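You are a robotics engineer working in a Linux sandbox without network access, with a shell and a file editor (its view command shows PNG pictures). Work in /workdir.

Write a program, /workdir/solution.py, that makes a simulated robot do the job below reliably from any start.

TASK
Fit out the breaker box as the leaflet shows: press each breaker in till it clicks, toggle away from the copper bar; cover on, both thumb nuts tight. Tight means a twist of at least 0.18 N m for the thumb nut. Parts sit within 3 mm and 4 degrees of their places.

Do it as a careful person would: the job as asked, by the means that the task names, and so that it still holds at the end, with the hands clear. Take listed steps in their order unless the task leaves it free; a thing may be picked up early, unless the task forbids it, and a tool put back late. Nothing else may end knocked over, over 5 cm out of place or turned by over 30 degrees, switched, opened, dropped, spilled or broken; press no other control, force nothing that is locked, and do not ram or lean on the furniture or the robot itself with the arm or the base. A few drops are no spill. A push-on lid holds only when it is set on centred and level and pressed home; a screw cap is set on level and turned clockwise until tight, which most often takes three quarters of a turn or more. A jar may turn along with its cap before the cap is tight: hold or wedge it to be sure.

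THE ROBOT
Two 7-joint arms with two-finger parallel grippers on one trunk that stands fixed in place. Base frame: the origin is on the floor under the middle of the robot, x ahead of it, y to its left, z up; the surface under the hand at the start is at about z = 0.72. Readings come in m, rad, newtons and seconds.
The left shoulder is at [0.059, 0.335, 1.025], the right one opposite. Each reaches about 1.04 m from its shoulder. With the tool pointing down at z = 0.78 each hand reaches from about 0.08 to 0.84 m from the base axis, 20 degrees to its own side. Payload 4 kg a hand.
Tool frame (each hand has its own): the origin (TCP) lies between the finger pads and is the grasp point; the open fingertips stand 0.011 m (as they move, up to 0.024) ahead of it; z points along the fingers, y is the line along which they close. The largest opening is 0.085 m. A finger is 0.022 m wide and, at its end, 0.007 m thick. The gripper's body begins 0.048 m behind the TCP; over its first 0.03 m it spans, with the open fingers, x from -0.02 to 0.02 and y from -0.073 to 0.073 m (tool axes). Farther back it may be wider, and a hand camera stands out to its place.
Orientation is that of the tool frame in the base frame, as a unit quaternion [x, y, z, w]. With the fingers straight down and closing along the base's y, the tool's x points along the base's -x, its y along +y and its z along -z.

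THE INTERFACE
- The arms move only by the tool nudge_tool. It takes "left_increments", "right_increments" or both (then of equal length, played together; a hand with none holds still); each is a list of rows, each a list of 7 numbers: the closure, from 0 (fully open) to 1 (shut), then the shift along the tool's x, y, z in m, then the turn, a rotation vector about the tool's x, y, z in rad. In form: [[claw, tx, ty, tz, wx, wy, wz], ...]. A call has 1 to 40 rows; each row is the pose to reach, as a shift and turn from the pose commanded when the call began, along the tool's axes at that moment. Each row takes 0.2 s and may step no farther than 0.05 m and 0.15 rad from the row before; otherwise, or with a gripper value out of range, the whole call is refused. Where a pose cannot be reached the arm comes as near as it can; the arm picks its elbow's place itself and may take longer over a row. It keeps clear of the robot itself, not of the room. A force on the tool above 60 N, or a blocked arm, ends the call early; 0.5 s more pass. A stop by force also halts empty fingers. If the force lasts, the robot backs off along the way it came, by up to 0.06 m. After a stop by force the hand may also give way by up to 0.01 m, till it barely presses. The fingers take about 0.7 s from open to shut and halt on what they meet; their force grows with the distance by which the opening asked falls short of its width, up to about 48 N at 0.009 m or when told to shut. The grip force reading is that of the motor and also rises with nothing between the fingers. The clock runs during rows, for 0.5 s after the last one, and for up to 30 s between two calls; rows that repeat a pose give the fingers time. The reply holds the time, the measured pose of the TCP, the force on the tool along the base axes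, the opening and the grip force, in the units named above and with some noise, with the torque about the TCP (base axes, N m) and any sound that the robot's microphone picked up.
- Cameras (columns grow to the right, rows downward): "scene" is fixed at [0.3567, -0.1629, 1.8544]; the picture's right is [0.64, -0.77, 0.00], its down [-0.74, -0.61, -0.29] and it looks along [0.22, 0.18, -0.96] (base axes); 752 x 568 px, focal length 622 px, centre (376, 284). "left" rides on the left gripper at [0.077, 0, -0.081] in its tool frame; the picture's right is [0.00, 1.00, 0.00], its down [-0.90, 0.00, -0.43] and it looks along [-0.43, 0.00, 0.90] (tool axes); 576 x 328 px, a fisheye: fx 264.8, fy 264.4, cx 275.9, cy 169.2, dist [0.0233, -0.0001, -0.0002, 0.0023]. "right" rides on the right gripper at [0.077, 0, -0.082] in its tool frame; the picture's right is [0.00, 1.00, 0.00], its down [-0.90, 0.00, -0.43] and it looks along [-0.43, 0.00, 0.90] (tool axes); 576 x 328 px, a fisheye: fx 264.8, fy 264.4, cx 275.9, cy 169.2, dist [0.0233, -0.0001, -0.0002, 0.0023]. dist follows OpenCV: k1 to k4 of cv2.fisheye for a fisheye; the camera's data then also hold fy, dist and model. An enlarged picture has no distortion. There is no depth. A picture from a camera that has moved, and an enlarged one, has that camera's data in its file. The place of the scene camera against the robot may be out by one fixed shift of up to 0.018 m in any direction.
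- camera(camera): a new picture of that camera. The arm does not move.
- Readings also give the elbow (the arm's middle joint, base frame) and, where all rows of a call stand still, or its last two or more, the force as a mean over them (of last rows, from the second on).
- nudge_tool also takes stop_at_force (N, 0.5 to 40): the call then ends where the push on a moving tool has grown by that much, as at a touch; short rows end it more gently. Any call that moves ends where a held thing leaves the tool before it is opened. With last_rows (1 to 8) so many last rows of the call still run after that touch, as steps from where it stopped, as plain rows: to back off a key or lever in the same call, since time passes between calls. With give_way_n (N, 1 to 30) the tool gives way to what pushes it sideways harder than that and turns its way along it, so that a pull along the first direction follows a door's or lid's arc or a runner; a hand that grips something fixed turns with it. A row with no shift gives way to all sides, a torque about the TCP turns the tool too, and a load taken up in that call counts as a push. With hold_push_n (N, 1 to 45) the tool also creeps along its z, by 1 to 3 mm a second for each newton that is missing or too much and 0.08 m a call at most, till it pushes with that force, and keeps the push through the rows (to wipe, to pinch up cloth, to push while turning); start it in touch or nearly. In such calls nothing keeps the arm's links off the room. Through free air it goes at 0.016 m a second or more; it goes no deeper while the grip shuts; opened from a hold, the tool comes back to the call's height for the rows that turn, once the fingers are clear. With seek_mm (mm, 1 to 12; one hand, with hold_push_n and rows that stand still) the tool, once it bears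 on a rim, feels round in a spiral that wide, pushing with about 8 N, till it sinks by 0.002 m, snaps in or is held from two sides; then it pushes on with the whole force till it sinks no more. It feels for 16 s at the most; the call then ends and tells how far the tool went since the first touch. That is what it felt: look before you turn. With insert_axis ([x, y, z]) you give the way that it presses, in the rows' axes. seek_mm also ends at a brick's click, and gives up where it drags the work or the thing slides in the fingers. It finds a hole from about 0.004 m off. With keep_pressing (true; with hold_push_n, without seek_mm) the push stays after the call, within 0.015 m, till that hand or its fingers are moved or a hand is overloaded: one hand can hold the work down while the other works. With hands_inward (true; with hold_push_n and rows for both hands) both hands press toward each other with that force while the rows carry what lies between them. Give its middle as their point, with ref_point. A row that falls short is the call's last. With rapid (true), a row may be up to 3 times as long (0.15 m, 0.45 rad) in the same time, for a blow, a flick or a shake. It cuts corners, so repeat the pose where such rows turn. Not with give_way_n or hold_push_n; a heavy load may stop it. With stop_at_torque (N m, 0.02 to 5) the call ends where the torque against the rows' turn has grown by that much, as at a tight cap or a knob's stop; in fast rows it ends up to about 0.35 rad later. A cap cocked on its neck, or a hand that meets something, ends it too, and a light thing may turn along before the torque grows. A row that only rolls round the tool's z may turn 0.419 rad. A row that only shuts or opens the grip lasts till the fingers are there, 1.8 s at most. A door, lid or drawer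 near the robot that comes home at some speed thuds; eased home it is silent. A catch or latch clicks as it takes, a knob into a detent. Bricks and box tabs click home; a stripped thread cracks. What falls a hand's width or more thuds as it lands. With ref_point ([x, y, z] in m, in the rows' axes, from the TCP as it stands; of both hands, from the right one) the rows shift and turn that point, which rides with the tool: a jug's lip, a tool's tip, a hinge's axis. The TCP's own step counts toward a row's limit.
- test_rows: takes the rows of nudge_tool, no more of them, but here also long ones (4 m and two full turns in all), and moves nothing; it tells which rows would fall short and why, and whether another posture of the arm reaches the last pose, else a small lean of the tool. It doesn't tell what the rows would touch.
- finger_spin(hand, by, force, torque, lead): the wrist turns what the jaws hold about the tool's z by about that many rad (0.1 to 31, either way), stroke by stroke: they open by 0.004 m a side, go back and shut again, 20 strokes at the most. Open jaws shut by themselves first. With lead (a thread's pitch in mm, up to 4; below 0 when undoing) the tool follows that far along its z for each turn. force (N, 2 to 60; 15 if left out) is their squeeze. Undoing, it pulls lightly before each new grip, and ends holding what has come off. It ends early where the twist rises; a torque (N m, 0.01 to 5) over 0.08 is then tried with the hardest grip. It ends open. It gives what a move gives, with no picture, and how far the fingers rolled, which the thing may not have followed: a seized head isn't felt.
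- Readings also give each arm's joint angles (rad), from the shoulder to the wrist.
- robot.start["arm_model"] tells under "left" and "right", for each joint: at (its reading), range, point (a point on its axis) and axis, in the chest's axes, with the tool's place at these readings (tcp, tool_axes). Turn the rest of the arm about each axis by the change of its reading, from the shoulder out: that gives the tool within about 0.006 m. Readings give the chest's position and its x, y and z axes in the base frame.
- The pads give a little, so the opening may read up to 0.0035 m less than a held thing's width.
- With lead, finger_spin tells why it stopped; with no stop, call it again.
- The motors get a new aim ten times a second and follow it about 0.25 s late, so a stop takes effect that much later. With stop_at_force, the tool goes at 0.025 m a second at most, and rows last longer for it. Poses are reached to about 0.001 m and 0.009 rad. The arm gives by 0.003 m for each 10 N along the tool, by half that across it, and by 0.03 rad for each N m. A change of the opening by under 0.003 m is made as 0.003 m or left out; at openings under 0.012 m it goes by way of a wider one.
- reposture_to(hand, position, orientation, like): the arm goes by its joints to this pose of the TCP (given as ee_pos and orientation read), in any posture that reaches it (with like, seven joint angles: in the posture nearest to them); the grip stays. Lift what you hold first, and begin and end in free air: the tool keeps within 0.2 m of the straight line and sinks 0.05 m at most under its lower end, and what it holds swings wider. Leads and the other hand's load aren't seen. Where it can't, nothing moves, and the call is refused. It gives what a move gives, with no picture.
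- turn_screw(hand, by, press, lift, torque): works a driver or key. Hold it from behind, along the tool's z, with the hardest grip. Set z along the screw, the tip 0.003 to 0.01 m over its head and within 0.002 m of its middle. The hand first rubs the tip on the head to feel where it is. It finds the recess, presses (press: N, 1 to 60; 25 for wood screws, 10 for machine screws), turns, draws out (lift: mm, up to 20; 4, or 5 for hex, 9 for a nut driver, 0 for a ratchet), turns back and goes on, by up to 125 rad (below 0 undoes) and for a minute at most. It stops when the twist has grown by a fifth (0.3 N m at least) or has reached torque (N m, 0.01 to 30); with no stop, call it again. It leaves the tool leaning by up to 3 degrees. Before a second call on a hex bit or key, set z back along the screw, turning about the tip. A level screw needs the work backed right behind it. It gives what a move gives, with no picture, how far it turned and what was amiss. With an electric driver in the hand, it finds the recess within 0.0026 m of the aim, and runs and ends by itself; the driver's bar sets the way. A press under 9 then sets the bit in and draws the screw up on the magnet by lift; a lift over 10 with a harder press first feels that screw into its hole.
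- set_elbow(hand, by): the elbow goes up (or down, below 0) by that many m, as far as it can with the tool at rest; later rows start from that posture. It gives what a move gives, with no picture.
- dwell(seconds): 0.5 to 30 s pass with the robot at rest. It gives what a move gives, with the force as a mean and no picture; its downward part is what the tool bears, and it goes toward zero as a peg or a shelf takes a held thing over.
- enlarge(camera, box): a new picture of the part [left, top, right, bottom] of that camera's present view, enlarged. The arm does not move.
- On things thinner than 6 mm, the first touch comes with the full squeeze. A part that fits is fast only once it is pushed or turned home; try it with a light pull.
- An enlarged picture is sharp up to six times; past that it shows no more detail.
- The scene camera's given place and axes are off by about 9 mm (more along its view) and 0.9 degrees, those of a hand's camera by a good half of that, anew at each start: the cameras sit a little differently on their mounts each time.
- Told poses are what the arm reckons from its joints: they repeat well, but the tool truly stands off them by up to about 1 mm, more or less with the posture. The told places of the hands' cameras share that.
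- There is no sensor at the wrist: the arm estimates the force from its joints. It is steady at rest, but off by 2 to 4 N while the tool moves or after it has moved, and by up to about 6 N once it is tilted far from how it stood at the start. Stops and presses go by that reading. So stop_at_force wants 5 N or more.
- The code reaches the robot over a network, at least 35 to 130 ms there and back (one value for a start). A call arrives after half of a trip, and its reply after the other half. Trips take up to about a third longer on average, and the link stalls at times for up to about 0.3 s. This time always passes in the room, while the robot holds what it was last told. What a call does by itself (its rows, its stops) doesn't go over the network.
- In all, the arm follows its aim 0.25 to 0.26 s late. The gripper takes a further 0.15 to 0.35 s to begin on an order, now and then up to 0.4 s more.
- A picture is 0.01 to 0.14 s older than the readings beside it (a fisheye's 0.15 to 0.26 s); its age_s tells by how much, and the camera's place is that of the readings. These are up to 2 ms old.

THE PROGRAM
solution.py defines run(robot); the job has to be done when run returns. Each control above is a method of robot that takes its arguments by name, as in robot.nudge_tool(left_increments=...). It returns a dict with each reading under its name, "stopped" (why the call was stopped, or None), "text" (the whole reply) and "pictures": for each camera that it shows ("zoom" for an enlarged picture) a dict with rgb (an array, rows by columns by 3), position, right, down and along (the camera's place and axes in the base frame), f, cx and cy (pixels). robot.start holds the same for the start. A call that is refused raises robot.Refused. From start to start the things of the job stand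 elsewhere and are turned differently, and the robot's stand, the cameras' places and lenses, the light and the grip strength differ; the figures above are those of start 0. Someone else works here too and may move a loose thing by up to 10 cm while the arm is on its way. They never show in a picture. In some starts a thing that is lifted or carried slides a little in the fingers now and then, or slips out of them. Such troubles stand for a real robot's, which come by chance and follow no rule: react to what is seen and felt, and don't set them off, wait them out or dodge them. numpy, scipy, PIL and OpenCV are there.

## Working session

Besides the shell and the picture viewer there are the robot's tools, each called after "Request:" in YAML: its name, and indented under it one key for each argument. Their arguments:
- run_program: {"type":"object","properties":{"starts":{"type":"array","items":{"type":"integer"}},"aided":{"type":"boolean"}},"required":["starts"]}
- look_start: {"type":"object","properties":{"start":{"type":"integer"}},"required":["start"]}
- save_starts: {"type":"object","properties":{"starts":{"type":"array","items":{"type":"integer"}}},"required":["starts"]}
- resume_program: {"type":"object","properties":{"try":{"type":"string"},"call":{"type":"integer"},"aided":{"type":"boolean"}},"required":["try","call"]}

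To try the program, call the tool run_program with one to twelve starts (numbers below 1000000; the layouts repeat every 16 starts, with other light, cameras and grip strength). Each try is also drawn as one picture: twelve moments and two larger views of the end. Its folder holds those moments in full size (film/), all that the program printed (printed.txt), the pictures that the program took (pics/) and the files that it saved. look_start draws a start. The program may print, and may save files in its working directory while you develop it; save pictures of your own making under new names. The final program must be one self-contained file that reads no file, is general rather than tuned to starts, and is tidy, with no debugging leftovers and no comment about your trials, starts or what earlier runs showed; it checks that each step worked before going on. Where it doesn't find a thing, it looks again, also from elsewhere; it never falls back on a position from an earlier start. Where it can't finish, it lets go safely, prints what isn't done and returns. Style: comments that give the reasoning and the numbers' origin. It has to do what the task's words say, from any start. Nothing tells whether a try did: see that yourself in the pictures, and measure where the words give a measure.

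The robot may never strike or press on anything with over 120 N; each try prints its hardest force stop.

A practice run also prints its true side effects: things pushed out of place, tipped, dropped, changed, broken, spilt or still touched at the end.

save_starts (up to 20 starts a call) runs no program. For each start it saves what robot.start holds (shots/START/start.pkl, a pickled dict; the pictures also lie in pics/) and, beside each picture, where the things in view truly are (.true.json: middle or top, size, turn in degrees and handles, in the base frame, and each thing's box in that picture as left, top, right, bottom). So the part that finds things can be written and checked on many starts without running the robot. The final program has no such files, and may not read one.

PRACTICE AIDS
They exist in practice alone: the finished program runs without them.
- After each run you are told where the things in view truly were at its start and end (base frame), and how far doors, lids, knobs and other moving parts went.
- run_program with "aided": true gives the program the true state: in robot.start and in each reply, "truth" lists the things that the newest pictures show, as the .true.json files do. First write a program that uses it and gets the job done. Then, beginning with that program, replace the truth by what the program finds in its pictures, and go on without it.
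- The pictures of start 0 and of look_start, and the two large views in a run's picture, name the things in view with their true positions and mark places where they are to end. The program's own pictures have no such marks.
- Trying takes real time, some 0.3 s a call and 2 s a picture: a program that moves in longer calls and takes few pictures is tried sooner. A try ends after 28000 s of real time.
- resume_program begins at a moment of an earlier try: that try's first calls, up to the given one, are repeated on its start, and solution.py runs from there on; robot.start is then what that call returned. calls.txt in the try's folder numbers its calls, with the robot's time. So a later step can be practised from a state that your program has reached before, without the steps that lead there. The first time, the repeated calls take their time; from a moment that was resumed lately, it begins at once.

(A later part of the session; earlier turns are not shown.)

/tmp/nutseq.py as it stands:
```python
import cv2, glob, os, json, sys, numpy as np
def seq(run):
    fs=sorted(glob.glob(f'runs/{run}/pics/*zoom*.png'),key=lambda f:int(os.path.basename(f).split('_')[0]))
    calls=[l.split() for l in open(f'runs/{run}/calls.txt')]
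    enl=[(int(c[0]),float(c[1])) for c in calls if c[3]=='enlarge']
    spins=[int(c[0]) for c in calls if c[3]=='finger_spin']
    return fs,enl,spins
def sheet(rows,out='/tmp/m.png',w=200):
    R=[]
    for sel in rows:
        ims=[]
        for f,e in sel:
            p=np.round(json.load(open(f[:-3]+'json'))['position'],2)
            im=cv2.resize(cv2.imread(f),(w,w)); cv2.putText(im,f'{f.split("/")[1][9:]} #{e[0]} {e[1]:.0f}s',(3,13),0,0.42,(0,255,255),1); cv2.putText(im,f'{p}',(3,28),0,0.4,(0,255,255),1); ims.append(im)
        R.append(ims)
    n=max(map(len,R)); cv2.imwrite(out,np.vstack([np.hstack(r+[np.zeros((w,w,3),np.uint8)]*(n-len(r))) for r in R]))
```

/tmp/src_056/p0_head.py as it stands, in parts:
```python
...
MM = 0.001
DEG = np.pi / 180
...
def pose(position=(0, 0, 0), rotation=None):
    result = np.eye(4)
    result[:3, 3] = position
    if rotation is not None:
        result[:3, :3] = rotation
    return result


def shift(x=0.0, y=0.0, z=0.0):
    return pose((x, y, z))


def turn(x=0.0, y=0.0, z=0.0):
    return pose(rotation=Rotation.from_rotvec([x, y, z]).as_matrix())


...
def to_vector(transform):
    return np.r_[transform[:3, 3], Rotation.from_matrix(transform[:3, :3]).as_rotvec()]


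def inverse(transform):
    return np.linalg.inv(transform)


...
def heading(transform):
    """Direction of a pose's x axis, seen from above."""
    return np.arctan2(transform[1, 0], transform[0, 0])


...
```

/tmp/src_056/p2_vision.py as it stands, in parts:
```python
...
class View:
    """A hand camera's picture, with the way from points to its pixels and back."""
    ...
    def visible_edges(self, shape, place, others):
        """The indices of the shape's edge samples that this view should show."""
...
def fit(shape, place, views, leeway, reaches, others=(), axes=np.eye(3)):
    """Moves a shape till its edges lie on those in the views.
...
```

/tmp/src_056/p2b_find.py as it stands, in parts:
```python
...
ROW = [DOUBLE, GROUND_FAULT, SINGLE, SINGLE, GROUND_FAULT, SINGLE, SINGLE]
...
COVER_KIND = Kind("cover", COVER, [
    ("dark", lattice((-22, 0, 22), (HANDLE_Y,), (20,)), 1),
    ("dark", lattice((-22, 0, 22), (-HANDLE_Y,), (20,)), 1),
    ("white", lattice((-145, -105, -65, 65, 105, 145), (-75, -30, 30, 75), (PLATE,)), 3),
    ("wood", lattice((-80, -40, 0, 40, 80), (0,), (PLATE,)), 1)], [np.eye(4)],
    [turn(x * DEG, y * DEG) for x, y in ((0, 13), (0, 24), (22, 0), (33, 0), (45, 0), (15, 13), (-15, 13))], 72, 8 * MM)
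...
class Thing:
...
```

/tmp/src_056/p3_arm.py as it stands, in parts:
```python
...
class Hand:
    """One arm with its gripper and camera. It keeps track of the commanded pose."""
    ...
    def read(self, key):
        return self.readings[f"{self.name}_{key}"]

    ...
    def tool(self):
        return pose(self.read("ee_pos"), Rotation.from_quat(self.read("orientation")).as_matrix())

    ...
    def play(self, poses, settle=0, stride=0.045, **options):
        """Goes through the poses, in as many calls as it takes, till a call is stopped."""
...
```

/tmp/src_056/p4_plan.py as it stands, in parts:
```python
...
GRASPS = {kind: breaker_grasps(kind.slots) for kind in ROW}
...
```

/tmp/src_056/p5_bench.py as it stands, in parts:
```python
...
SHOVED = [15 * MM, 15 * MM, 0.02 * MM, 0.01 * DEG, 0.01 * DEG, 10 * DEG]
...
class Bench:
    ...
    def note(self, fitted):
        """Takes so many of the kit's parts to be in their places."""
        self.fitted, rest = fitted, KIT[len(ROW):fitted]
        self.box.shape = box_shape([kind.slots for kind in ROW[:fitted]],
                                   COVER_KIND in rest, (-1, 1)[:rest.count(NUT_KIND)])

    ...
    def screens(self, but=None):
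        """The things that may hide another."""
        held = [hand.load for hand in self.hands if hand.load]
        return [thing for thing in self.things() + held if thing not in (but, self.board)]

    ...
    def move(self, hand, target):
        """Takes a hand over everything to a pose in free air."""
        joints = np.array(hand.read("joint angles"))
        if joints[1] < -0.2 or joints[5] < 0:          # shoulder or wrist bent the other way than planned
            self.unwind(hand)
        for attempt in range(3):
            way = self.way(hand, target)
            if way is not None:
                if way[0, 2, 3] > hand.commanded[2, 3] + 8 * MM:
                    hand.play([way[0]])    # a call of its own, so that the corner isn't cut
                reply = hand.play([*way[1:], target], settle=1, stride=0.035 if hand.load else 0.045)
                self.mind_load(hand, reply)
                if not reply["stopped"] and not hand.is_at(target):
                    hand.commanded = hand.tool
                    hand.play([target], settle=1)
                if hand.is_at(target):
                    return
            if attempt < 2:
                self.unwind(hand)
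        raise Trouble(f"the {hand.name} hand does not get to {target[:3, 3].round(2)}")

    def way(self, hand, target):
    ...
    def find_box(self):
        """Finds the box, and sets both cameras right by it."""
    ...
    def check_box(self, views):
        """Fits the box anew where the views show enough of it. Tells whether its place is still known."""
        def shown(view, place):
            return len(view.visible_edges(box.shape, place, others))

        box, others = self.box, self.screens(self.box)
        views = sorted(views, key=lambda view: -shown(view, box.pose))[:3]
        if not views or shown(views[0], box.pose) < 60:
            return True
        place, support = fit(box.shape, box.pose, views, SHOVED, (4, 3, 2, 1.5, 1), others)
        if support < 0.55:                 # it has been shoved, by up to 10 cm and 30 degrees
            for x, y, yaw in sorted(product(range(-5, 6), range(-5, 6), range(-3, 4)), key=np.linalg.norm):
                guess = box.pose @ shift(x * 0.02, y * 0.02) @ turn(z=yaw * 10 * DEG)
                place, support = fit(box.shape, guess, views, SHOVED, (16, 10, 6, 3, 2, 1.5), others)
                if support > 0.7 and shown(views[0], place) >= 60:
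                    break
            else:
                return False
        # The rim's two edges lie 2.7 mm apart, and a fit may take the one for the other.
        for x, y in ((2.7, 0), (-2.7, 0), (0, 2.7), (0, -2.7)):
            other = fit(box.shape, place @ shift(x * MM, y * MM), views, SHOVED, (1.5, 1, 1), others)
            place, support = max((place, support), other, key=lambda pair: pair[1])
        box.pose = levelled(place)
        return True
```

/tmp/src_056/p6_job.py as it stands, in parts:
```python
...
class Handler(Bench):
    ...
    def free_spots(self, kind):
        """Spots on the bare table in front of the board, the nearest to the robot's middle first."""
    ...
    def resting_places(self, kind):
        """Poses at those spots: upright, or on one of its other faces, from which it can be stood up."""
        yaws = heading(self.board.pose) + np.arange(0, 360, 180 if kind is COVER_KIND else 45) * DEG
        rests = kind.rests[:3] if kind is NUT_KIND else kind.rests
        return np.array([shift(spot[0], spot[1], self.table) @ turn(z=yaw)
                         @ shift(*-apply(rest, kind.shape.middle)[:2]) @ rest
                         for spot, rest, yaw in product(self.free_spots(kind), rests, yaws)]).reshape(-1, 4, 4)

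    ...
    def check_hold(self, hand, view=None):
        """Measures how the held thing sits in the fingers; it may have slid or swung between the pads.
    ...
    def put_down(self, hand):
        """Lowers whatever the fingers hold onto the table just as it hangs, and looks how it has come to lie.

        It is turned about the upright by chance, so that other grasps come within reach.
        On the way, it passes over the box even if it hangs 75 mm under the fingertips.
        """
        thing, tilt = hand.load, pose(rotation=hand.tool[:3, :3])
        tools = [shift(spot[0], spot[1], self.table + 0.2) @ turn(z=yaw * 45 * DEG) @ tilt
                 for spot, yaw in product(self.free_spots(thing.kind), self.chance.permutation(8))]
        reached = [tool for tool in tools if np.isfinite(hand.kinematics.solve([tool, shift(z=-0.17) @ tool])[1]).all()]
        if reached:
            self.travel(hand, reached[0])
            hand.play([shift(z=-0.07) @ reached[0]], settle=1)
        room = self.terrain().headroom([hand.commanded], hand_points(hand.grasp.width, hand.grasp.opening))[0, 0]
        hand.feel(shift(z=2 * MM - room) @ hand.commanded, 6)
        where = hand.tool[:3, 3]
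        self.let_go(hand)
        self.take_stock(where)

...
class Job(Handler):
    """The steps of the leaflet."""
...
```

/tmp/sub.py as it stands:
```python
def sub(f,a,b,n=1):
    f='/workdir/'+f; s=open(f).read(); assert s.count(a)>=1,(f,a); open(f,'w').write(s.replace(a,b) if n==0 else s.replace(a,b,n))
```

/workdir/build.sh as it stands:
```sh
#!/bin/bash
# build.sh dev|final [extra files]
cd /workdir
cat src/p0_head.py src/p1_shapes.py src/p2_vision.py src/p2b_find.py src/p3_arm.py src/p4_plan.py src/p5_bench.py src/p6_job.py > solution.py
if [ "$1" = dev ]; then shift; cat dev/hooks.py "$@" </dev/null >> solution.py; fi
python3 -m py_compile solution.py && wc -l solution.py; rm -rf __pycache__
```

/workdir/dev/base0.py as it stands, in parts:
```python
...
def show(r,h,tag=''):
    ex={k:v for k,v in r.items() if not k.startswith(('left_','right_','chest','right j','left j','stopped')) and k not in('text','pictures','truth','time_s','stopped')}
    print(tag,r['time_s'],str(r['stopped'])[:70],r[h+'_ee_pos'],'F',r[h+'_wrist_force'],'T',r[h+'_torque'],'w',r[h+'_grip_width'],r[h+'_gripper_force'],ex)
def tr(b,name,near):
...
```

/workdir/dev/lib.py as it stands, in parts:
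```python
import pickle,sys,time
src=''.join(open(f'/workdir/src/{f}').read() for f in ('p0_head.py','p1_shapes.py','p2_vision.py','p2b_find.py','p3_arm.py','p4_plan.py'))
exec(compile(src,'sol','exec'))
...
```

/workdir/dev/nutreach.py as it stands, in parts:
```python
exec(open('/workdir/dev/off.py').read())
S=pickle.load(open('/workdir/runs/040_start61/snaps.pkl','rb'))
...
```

```bash
cd /workdir; cat > /tmp/replay.py <<'E'
import sys,os,json,pickle; sys.path.insert(0,'/tmp'); os.chdir('/workdir')
from nutseq import seq,sheet
exec(''.join(open(f'/workdir/src/{f}').read() for f in sorted(os.listdir('/workdir/src')) if f.endswith('.py')))
np.set_printoptions(precision=2,suppress=True,linewidth=200)
def load(f):
    j=json.load(open(f[:-3]+'json')); j['rgb']=cv2.imread(f)[...,::-1].copy(); return j
def replay(run,start):
    fs=seq(run)[0]
    class R: pass
    R.start=pickle.load(open(f'shots/{start}/start.pkl','rb'))
    job=Job(R()); it=iter(fs)
    Hand.look=lambda s,*a,**k: View(load(next(it)),s)
    Job.travel=lambda *a: None
    job.find_box()
    return job,fs
def aimview(job,fs,k,h,kind,fitted):
    hand=job.hands[h]; hand.readings[hand.name+'_grip_width']=0.039
    v=View(load(fs[k]),hand); job.note(fitted)
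    for x in job.hands: x.load=None
    best=None
    for g in [g for g in GRASPS[kind] if g.final]:
        T=v.tool@inverse(g.tool)
        if T[:3,0]@job.box.pose[:3,0]>0: hand.load,hand.hold,hand.grasp=Thing(kind,T),inverse(g.tool),g
    ok=job.check_hold(hand,v)
    return v,ok,to_vector(hand.hold@hand.grasp.tool)*np.r_[[1e3]*3,[1/DEG]*3]
E
cat > /tmp/b.py <<'E'
exec(open('/tmp/replay.py').read())
for run,st,items in (('056_start116',116,[(55,1),(56,1),(62,2),(69,2),(73,2),(74,2),(80,3),(87,3),(97,4)]),('056_start118',118,[(41,2),(42,2),(48,3),(55,3),(56,3),(65,4)])):
    job,fs=replay(run,st); P=job.box.pose.copy()
    print(run,P[:3,3]*1e3,heading(P)/DEG,[to_vector(h.mount)*np.r_[[1e3]*3,[1/DEG]*3] for h in job.hands])
    for k,n in items:
      for h in (0,1):
        v,ok,sl=aimview(job,fs,k,h,ROW[n],n)
        pl,s=fit(job.box.shape,P,[v],SHOVED,(4,3,2,1.5,1),job.screens(job.box))
        print(k,h,ok,sl,round(s,2),(to_vector(inverse(P)@pl)*np.r_[[1e3]*3,[1/DEG]*3])[[0,1,2,5]],len(v.visible_edges(job.box.shape,pl,job.screens(job.box))))
E
sleep 20; ls shots/116 shots/118 && python3 /tmp/b.py
```

```text
shots/116:
pics
start.pkl

shots/118:
pics
start.pkl
056_start116 [595.4   30.2  731.76] -90.05687981176399 [array([ 2.33, -3.  ,  3.89,  0.23, -0.1 ,  0.1 ]), array([ 0.9 ,  0.53, -0.66, -0.28, -0.04,  0.3 ])]
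55 0 True [-0.51 -0.06 -0.61 -0.15 -0.17  0.01] 0.56 [ 0.39 -1.72 -0.    0.06] 240
55 1 True [-1.9  -0.96 -7.45 -0.25 -0.74  0.15] 0.56 [-3.63  0.01  0.    1.03] 240
56 0 True [-0.55 -0.05 -0.58 -0.16 -0.12 -0.01] 0.86 [ 0.2  -0.93 -0.   -0.01] 213
56 1 True [-1.98 -0.93 -7.39 -0.22 -0.67  0.13] 0.46 [-2.19  1.25  0.   -0.09] 192
62 0 True [-0.77  0.02  0.12  0.12 -0.06  0.02] 0.55 [-1.09  0.92 -0.   -0.09] 380
62 1 True [-2.11 -0.95 -6.75 -0.1  -0.66  0.06] 0.49 [ 2.98 -1.15 -0.    0.17] 377
69 0 True [-0.28 -0.01  6.63  0.1  -0.    0.09] 0.85 [-0.41  0.29 -0.01  0.01] 378
69 1 True [-1.93 -0.97  0.1  -0.21 -0.53  0.19] 0.54 [ 2.   -1.26 -0.    0.23] 377
73 0 True [ 1.73  0.88  6.27  0.38  0.61 -0.17] 0.38 [ 2.82  0.99 -0.    0.11] 292
73 1 True [ 0.2   0.03 -0.5   0.28  0.09 -0.  ] 0.95 [ 0.16 -0.85 -0.01  0.08] 276
74 0 True [ 1.72  0.98  6.21  0.45  0.84 -0.16] 0.2 [ 0.38 -1.16 -0.   -0.95] 234
74 1 True [ 0.21  0.04 -0.58  0.28  0.3  -0.06] 0.95 [-2.03 -0.26  0.    0.1 ] 197
80 0 True [-1.46 -0.03 -0.54  0.02 -0.66 -0.02] 0.52 [-0.27 -1.27 -0.   -0.12] 318
80 1 True [-3.43 -0.99 -6.77 -0.26 -1.01  0.09] 0.56 [-2.59  1.53  0.    0.02] 316
87 0 True [-1.37  0.    0.46  0.07 -0.43  0.09] 0.89 [-0.32  0.88 -0.01  0.47] 388
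87 1 True [-2.92 -0.93 -6.2  -0.2  -0.96  0.14] 0.52 [ 2.11 -0.87 -0.    0.56] 383
97 0 True [-0.55 -0.02  6.24  0.05 -0.21  0.01] 0.57 [-0.25 -0.91 -0.   -0.13] 409
97 1 True [-1.96 -0.92 -0.59 -0.1  -0.81  0.1 ] 0.6 [-2.3  -0.31  0.   -0.34] 398
056_start118 [594.68 -69.85 731.47] -89.9474069511358 [array([-5.12,  2.65,  5.23, -0.4 , -0.18, -0.04]), array([ 3.24, -2.24, -0.57,  0.44,  0.13, -0.23])]
41 0 False [0. 0. 0. 0. 0. 0.] 0.24 [-4.69  2.75  0.    1.21] 264
41 1 True [-0.17 -0.02 -0.05 -0.    0.21 -0.12] 0.86 [-0.23  0.42 -0.01 -0.21] 281
42 0 True [ 12.88   0.04   7.94   0.03 -17.39   0.  ] 0.16 [ 1.04 -1.63 -0.   -1.45] 206
42 1 True [-0.2  -0.02 -0.06 -0.01  0.38 -0.14] 0.96 [-0.45  1.2  -0.   -0.19] 234
48 0 True [ 0.56  0.   -0.33 -0.18 -0.48 -0.14] 0.53 [-0.11 -1.37 -0.   -0.17] 321
48 1 False [0. 0. 0. 0. 0. 0.] 0.12 [-2.5  -0.74 -0.   -0.15] 324
55 0 False [0. 0. 0. 0. 0. 0.] 0.13 [-2.33  2.29  0.    0.08] 308
55 1 True [-0.13 -0.02 -0.56  0.05 -0.16 -0.04] 0.85 [-0.11  1.05 -0.01 -0.22] 325
56 0 True [  9.    -0.09  17.48  -0.05 -19.65   0.11] 0.17 [-2.45 -1.62  0.   -0.93] 241
56 1 True [-0.23 -0.01 -0.41  0.07  0.03 -0.04] 0.93 [-0.93  1.38 -0.   -0.14] 257
65 0 False [0. 0. 0. 0. 0. 0.] 0.16 [-0.12  1.81 -0.    1.51] 384
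65 1 True [-0.64 -0.   -0.61  0.13  0.17 -0.05] 0.81 [-1.35  0.82 -0.01 -0.26] 371
```

```bash
cd /workdir; python3 - <<'E'
import sys; sys.path.insert(0,'/tmp')
from sub import sub
sub('src/p5_bench.py','''            return len(view.visible_edges(box.shape, place, others))

        box, others''','''            return len(view.visible_edges(box.shape, place, others))

        def fit_from(guess, reaches):
            best = fit(box.shape, guess, views, SHOVED, reaches, others)
            # The rim's two edges lie 2.7 mm apart, and a fit may take the one for the other.
            for x, y in ((2.7, 0), (-2.7, 0), (0, 2.7), (0, -2.7)) if best[1] > 0.35 else ():
                other = fit(box.shape, best[0] @ shift(x * MM, y * MM), views, SHOVED, (1.5, 1, 1), others)
                best = max(best, other, key=lambda pair: pair[1])
            return best

        box, others''')
sub('src/p5_bench.py','''place, support = fit(box.shape, box.pose, views, SHOVED, (4, 3, 2, 1.5, 1), others)''','''place, support = fit_from(box.pose, (4, 3, 2, 1.5, 1))''')
sub('src/p5_bench.py','''place, support = fit(box.shape, guess, views, SHOVED, (16, 10, 6, 3, 2, 1.5), others)''','''place, support = fit_from(guess, (16, 10, 6, 3, 2, 1.5))''')
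sub('src/p5_bench.py','''        # The rim's two edges lie 2.7 mm apart, and a fit may take the one for the other.
        for x, y in ((2.7, 0), (-2.7, 0), (0, 2.7), (0, -2.7)):
            other = fit(box.shape, place @ shift(x * MM, y * MM), views, SHOVED, (1.5, 1, 1), others)
            place, support = max((place, support), other, key=lambda pair: pair[1])
''','')
sub('src/p6_job.py','''        """Poses at those spots: upright, or on one of its other faces, from which it can be stood up."""
        yaws = heading(self.board.pose) + np.arange(0, 360, 180 if kind is COVER_KIND else 45) * DEG
''','''        """Poses at those spots: upright, or on one of its other faces, from which it can be stood up.

        The cover stays the way round that it came.
        """
        yaws = heading(self.board.pose) + np.arange(1 if kind is COVER_KIND else 8) * 45 * DEG
''')
sub('src/p6_job.py','''        tools = [shift(spot[0], spot[1], self.table + 0.2) @ turn(z=yaw * 45 * DEG) @ tilt
                 for spot, yaw in product(self.free_spots(thing.kind), self.chance.permutation(8))]
''','''        yaws = self.chance.permutation(8) * 45 * DEG
        if thing.kind is COVER_KIND:       # it has room only alongside the board
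            yaws = [heading(self.board.pose) - heading(thing.pose)]
        tools = [shift(spot[0], spot[1], self.table + 0.2) @ turn(z=yaw) @ tilt
                 for spot, yaw in product(self.free_spots(thing.kind), yaws)]
''')
E
sed -n '/def check_box/,$p' src/p5_bench.py
cat > /tmp/b.py <<'E'
exec(open('/tmp/replay.py').read())
import time
_fit=fit; F=[]
def fit(*a,**k):
    r=_fit(*a,**k); F.append(round(float(r[1]),2)); return r
for run,st,items in (('056_start116',116,[(55,0,1),(56,0,1),(62,0,2),(69,0,2),(73,1,2),(74,1,2),(80,0,3),(87,0,3),(97,0,4)]),('056_start118',118,[(41,1,2),(42,1,2),(48,0,3),(55,1,3),(56,1,3),(65,1,4)])):
    job,fs=replay(run,st); P=job.box.pose.copy()
    for k,h,n in items:
      for off in (np.eye(4),shift(0.04,0.025)@turn(z=0.1)):
        job.box.pose=P.copy()
        v,ok,sl=aimview(job,fs,k,h,ROW[n],n); F.clear(); job.box.pose=P@off; t=time.time()
        r=job.check_box([v])
        print(k,h,r,len(F),F[-5:],(to_vector(inverse(P)@job.box.pose)*np.r_[[1e3]*3,[1/DEG]*3])[[0,1,5]],round(time.time()-t,1))
E
python3 /tmp/b.py
```

```text
    def check_box(self, views):
        """Fits the box anew where the views show enough of it. Tells whether its place is still known."""
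        def shown(view, place):
            return len(view.visible_edges(box.shape, place, others))

        def fit_from(guess, reaches):
            best = fit(box.shape, guess, views, SHOVED, reaches, others)
            # The rim's two edges lie 2.7 mm apart, and a fit may take the one for the other.
            for x, y in ((2.7, 0), (-2.7, 0), (0, 2.7), (0, -2.7)) if best[1] > 0.35 else ():
                other = fit(box.shape, best[0] @ shift(x * MM, y * MM), views, SHOVED, (1.5, 1, 1), others)
                best = max(best, other, key=lambda pair: pair[1])
            return best

        box, others = self.box, self.screens(self.box)
        views = sorted(views, key=lambda view: -shown(view, box.pose))[:3]
        if not views or shown(views[0], box.pose) < 60:
            return True
        place, support = fit_from(box.pose, (4, 3, 2, 1.5, 1))
        if support < 0.55:                 # it has been shoved, by up to 10 cm and 30 degrees
            for x, y, yaw in sorted(product(range(-5, 6), range(-5, 6), range(-3, 4)), key=np.linalg.norm):
                guess = box.pose @ shift(x * 0.02, y * 0.02) @ turn(z=yaw * 10 * DEG)
                place, support = fit_from(guess, (16, 10, 6, 3, 2, 1.5))
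                if support > 0.7 and shown(views[0], place) >= 60:
                    break
            else:
                return False
        box.pose = levelled(place)
        return True
55 0 True 5 [0.56, 0.53, 0.56, 0.52, 0.56] [ 0.39 -1.72  0.06] 0.1
55 0 False 992 [0.11, 0.17, 0.08, 0.16, 0.06] [40.   25.    5.73] 16.8
56 0 True 5 [0.86, 0.88, 0.86, 0.42, 0.48] [ 1.96 -0.95 -0.01] 0.1
56 0 True 75 [0.8, 0.87, 0.87, 0.42, 0.48] [ 1.96 -0.94 -0.01] 1.0
62 0 True 5 [0.55, 0.45, 0.56, 0.36, 0.43] [-3.53  1.12 -0.04] 0.1
62 0 False 952 [0.12, 0.13, 0.1, 0.09, 0.06] [40.   25.    5.73] 20.7
69 0 True 5 [0.85, 0.74, 0.81, 0.22, 0.39] [-0.41  0.29  0.01] 0.1
69 0 True 17 [0.67, 0.57, 0.72, 0.28, 0.29] [13.31  0.33  0.03] 0.3
73 1 True 5 [0.95, 0.9, 0.8, 0.55, 0.53] [ 0.16 -0.85  0.08] 0.1
73 1 True 8 [0.82, 0.81, 0.81, 0.44, 0.42] [38.08 -0.78  0.07] 0.1
74 1 True 5 [0.95, 0.89, 0.95, 0.45, 0.46] [-2.06 -0.25  0.1 ] 0.1
74 1 True 21 [0.89, 0.85, 0.89, 0.41, 0.44] [20.32 -0.2   0.04] 0.3
80 0 False 924 [0.08, 0.08, 0.07, 0.07, 0.07] [ 0.  0. -0.] 25.4
80 0 False 956 [0.05, 0.12, 0.08, 0.1, 0.11] [40.   25.    5.73] 29.8
87 0 True 5 [0.89, 0.79, 0.83, 0.32, 0.49] [-0.32  0.88  0.47] 0.1
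87 0 True 17 [0.71, 0.69, 0.71, 0.35, 0.38] [25.21  1.11  0.48] 0.5
97 0 True 5 [0.57, 0.5, 0.43, 0.54, 0.56] [-0.25 -0.91 -0.13] 0.1
97 0 False 944 [0.08, 0.12, 0.09, 0.08, 0.06] [40.   25.    5.73] 33.9
41 1 True 5 [0.86, 0.93, 0.86, 0.52, 0.48] [ 1.73  0.42 -0.22] 0.1
41 1 True 8 [0.82, 0.8, 0.82, 0.45, 0.41] [37.62  0.3  -0.21] 0.1
42 1 True 5 [0.96, 0.9, 0.94, 0.43, 0.45] [-0.45  1.2  -0.19] 0.1
42 1 True 21 [0.76, 0.75, 0.76, 0.35, 0.36] [23.06  1.13 -0.18] 0.4
48 0 True 5 [0.53, 0.55, 0.51, 0.53, 0.56] [ 1.37 -4.26 -0.12] 0.1
48 0 False 972 [0.1, 0.18, 0.13, 0.08, 0.15] [40.   25.    5.73] 25.4
55 1 True 5 [0.85, 0.9, 0.85, 0.51, 0.48] [ 1.65  1.03 -0.22] 0.1
55 1 True 8 [0.71, 0.73, 0.71, 0.42, 0.38] [46.11  0.9  -0.21] 0.2
56 1 True 5 [0.93, 0.87, 0.84, 0.46, 0.45] [-0.93  1.38 -0.14] 0.1
56 1 True 8 [0.7, 0.63, 0.65, 0.39, 0.4] [50.88  1.25 -0.14] 0.2
65 1 True 5 [0.81, 0.71, 0.64, 0.42, 0.48] [-1.35  0.82 -0.26] 0.1
65 1 True 63 [0.83, 0.71, 0.63, 0.48, 0.33] [-1.35  0.94 -0.21] 1.8
```

```bash
cd /workdir; cat > /tmp/b.py <<'E'
exec(open('/tmp/replay.py').read())
for run,st,items in (('056_start116',116,[(45,0,0),(46,0,0),(55,0,1),(56,0,1),(62,0,2),(69,0,2),(73,1,2),(74,1,2),(80,0,3),(87,0,3),(97,0,4),(101,0,4)]),('056_start118',118,[(41,1,2),(42,1,2),(48,0,3),(55,1,3),(56,1,3),(65,1,4)])):
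    job,fs=replay(run,st); P=job.box.pose.copy(); enl=seq(run)[1]
    calls={int(l.split()[0]):l.split()[1:] for l in open(f'runs/{run}/calls.txt')}
    for k,h,n in items:
        v,ok,sl=aimview(job,fs,k,h,ROW[n],n)
        out=[]
        for lee in (SHOVED,[.015,.015,.01,.01*DEG,.01*DEG,10*DEG],[.015,.015,.01,2*DEG,2*DEG,10*DEG]):
            pl,s=max((fit(job.box.shape,P@shift(z=z*MM),[v],lee,(4,3,2,1.5,1),job.screens(job.box)) for z in ((0,) if lee is SHOVED else (0,4,-4))),key=lambda p:p[1])
            out.append((round(float(s),2),to_vector(inverse(P)@pl)*np.r_[[1e3]*3,[1/DEG]*3]))
        c=enl[k][0]
        print(k,h,out[0][0],'|',out[1][0],out[1][1][[0,1,2,5]],'|',*out[2],load(fs[k])['age_s'],[calls[c-j][0] for j in (3,2,1,0)])
E
python3 /tmp/b.py
```

```text
45 0 0.9 | 0.91 [ 0.07  0.06 -0.65 -0.04] | 0.91 [ 0.11  0.14 -0.64  0.13 -0.05 -0.04] 0.187 ['227.7', '232.0', '235.5', '235.6']
46 0 0.96 | 0.95 [ 0.08  0.38 -0.63 -0.  ] | 0.93 [ 0.11  0.45 -0.6   0.32 -0.03 -0.  ] 0.166 ['235.5', '235.6', '239.2', '239.3']
55 0 0.56 | 0.95 [-0.43 -0.93 -2.15 -0.03] | 0.95 [-0.42 -1.01 -2.17 -0.17  0.16 -0.03] 0.186 ['344.1', '344.2', '348.0', '348.1']
56 0 0.86 | 0.9 [-1.   -0.69 -0.91  0.03] | 0.97 [-0.66 -0.54 -0.95  0.48 -0.06 -0.07] 0.165 ['348.0', '348.1', '351.7', '351.7']
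62 0 0.55 | 0.87 [-0.78  0.63 -1.93 -0.08] | 0.89 [-0.81  0.62 -1.95 -0.02  0.01 -0.08] 0.191 ['412.9', '417.3', '420.9', '420.9']
69 0 0.85 | 0.89 [-0.38  0.17 -1.18 -0.04] | 0.89 [-0.45  0.18 -1.22  0.02  0.06 -0.04] 0.166 ['485.8', '490.2', '492.3', '492.4']
73 1 0.95 | 0.97 [-0.38 -0.78 -0.77  0.13] | 0.96 [-0.23 -0.86 -0.77 -0.15  0.15  0.14] 0.218 ['528.1', '528.1', '533.0', '533.0']
74 1 0.95 | 0.95 [-1.76 -0.25  0.22  0.09] | 0.94 [-1.66 -0.2   0.28  0.09  0.18  0.05] 0.214 ['533.0', '533.0', '536.7', '536.7']
80 0 0.52 | 0.92 [-0.8  -0.72 -2.01 -0.03] | 0.88 [-0.71 -0.63 -1.88  0.15  0.19 -0.04] 0.174 ['605.4', '606.2', '609.1', '609.2']
87 0 0.89 | 0.88 [ 0.1   0.86 -1.02  0.46] | 0.88 [ 0.12  0.87 -1.02  0.01 -0.02  0.46] 0.17 ['674.5', '674.6', '678.4', '678.5']
97 0 0.57 | 0.9 [-0.15 -0.44 -1.87  0.02] | 0.89 [-0.22 -0.4  -1.87  0.07  0.18  0.  ] 0.186 ['781.8', '785.0', '787.9', '788.0']
101 0 0.57 | 0.86 [-2.59  0.88 -6.54  0.1 ] | 0.88 [-3.48  0.85 -6.34 -0.1   0.65  0.09] 0.225 ['819.8', '819.8', '825.6', '825.7']
41 1 0.86 | 0.93 [ 1.16  0.44 -0.82 -0.14] | 0.93 [ 1.08  0.33 -0.8  -0.19 -0.03 -0.13] 0.223 ['341.2', '341.3', '346.2', '346.3']
42 1 0.96 | 0.95 [-0.7   1.21 -0.18 -0.18] | 0.95 [-0.66  1.22 -0.16  0.01  0.05 -0.19] 0.238 ['346.2', '346.3', '350.0', '350.1']
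48 0 0.53 | 0.89 [-0.39 -0.76 -2.2  -0.08] | 0.85 [-0.6  -0.93 -2.08 -0.28  0.25 -0.06] 0.183 ['420.4', '421.2', '424.7', '424.8']
55 1 0.85 | 0.89 [-0.46  1.06 -0.61 -0.17] | 0.86 [-0.42  1.18 -0.56  0.18  0.14 -0.19] 0.228 ['497.4', '497.5', '502.4', '502.5']
56 1 0.93 | 0.94 [-0.95  1.38 -0.02 -0.15] | 0.96 [-0.82  1.37  0.15 -0.01  0.22 -0.14] 0.213 ['502.4', '502.5', '506.2', '506.3']
65 1 0.81 | 0.87 [-1.42  0.95 -1.04 -0.14] | 0.87 [-1.45  0.86 -1.03 -0.14  0.14 -0.12] 0.236 ['611.8', '611.9', '616.8', '616.9']
```

```bash
cd /workdir; cp /tmp/src_056/p5_bench.py src/p5_bench.py; python3 - <<'E'
import sys; sys.path.insert(0,'/tmp')
from sub import sub
sub('src/p5_bench.py','''                reply = hand.play([*way[1:], target], settle=1, stride=0.035 if hand.load else 0.045)
''','''                # A picture is up to 0.26 s older than its readings, so the arm has to be at rest by then.
                reply = hand.play([*way[1:], target], settle=3, stride=0.035 if hand.load else 0.045)
''')
sub('src/p5_bench.py','''            else:
                return False
        # The rim's''','''            else:
                return False
            # Its long walls fit anywhere along their length.
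            place, support = max((fit(box.shape, place @ shift(x * MM), views, SHOVED, (4, 3, 2, 1.5, 1), others)
                                  for x in range(-100, 101, 5)), key=lambda pair: pair[1])
        # The rim's''')
E
cat > /tmp/b.py <<'E'
exec(open('/tmp/replay.py').read())
import time
_fit=fit; F=[]
def fit(*a,**k):
    r=_fit(*a,**k); F.append(round(float(r[1]),2)); return r
for run,st,items in (('056_start116',116,[(45,0,0),(56,0,1),(69,0,2),(73,1,2),(74,1,2),(87,0,3)]),('056_start118',118,[(41,1,2),(42,1,2),(55,1,3),(56,1,3),(65,1,4)])):
    job,fs=replay(run,st); P=job.box.pose.copy()
    for k,h,n in items:
      for off in (shift(0.04,0.025)@turn(z=0.1),shift(-0.03,0.01),shift(0.02,0.0)):
        job.box.pose=P.copy()
        v,ok,sl=aimview(job,fs,k,h,ROW[n],n); F.clear(); job.box.pose=P@off; t=time.time()
        r=job.check_box([v])
        print(k,h,r,len(F),F[0],max(F),(to_vector(inverse(P)@job.box.pose)*np.r_[[1e3]*3,[1/DEG]*3])[[0,1,5]],round(time.time()-t,1))
E
python3 /tmp/b.py
```

```text
45 0 True 62 0.07 0.9 [-0.03  0.07 -0.02] 0.9
45 0 True 53 0.05 0.9 [-0.02  0.07 -0.02] 0.8
45 0 True 5 0.61 0.62 [21.42  0.1  -0.01] 0.1
56 0 True 80 0.08 0.87 [ 1.96 -0.94 -0.01] 1.3
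56 0 True 53 0.14 0.88 [ 0.17 -0.93 -0.02] 0.8
56 0 True 5 0.66 0.67 [17.26 -0.93 -0.03] 0.1
69 0 True 66 0.08 0.85 [-0.41  0.29  0.01] 1.5
69 0 True 48 0.05 0.85 [-0.41  0.29  0.  ] 0.9
69 0 True 5 0.59 0.66 [16.71  0.38  0.04] 0.1
73 1 True 49 0.12 0.95 [ 0.16 -0.85  0.08] 0.9
73 1 True 47 0.08 0.95 [ 0.16 -0.85  0.08] 0.9
73 1 True 5 0.78 0.82 [26.45 -0.82  0.07] 0.1
74 1 True 54 0.2 0.96 [-2.03 -0.26  0.1 ] 1.0
74 1 True 49 0.17 0.96 [-2.03 -0.26  0.1 ] 0.8
74 1 True 5 0.87 0.89 [20.28 -0.2   0.04] 0.1
87 0 True 54 0.1 0.89 [-0.32  0.88  0.47] 1.3
87 0 True 47 0.08 0.9 [-0.32  0.87  0.46] 1.0
87 0 True 5 0.71 0.72 [25.24  1.13  0.48] 0.1
41 1 True 49 0.13 0.87 [26.57  0.34 -0.23] 0.9
41 1 True 47 0.1 0.93 [ 1.72  0.42 -0.22] 0.9
41 1 True 5 0.84 0.88 [26.55  0.34 -0.23] 0.1
42 1 True 54 0.13 0.96 [-0.46  1.21 -0.19] 1.0
42 1 True 47 0.09 0.96 [-0.46  1.21 -0.19] 0.8
42 1 True 5 0.78 0.78 [17.18  1.15 -0.19] 0.1
55 1 True 49 0.13 0.9 [ 1.65  1.03 -0.21] 1.1
55 1 True 53 0.07 0.88 [ 1.45  1.02 -0.22] 1.3
55 1 True 5 0.74 0.75 [22.83  0.99 -0.2 ] 0.1
56 1 True 49 0.16 0.94 [-0.94  1.38 -0.14] 1.0
56 1 True 53 0.1 0.94 [-0.94  1.38 -0.14] 1.1
56 1 True 5 0.86 0.87 [24.43  1.33 -0.16] 0.1
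65 1 True 80 0.12 0.83 [-1.35  0.82 -0.26] 2.5
65 1 True 53 0.1 0.83 [-1.35  0.82 -0.26] 1.5
65 1 True 5 0.61 0.61 [25.37  0.84 -0.4 ] 0.1
```

```bash
cd /workdir; ./build.sh final; awk 'length>120' solution.py | wc -l; python3 -c "import ast;ast.parse(open('solution.py').read())"; diff /tmp/final_056.py solution.py; cp solution.py /tmp/final_057.py; cp -r src /tmp/src_057
```

```text
2247 solution.py
0
1326c1326,1327
<                 reply = hand.play([*way[1:], target], settle=1, stride=0.035 if hand.load else 0.045)
---
>                 # A picture is up to 0.26 s older than its readings, so the arm has to be at rest by then.
>                 reply = hand.play([*way[1:], target], settle=3, stride=0.035 if hand.load else 0.045)
1640a1642,1644
>             # Its long walls fit anywhere along their length.
>             place, support = max((fit(box.shape, place @ shift(x * MM), views, SHOVED, (4, 3, 2, 1.5, 1), others)
>                                   for x in range(-100, 101, 5)), key=lambda pair: pair[1])
1669,1670c1673,1677
<         """Poses at those spots: upright, or on one of its other faces, from which it can be stood up."""
<         yaws = heading(self.board.pose) + np.arange(0, 360, 180 if kind is COVER_KIND else 45) * DEG
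---
>         """Poses at those spots: upright, or on one of its other faces, from which it can be stood up.
> 
>         The cover stays the way round that it came.
>         """
>         yaws = heading(self.board.pose) + np.arange(1 if kind is COVER_KIND else 8) * 45 * DEG
1972,1973c1979,1983
<         tools = [shift(spot[0], spot[1], self.table + 0.2) @ turn(z=yaw * 45 * DEG) @ tilt
<                  for spot, yaw in product(self.free_spots(thing.kind), self.chance.permutation(8))]
---
>         yaws = self.chance.permutation(8) * 45 * DEG
>         if thing.kind is COVER_KIND:       # it has room only alongside the board
>             yaws = [heading(self.board.pose) - heading(thing.pose)]
>         tools = [shift(spot[0], spot[1], self.table + 0.2) @ turn(z=yaw) @ tilt
>                  for spot, yaw in product(self.free_spots(thing.kind), yaws)]
```

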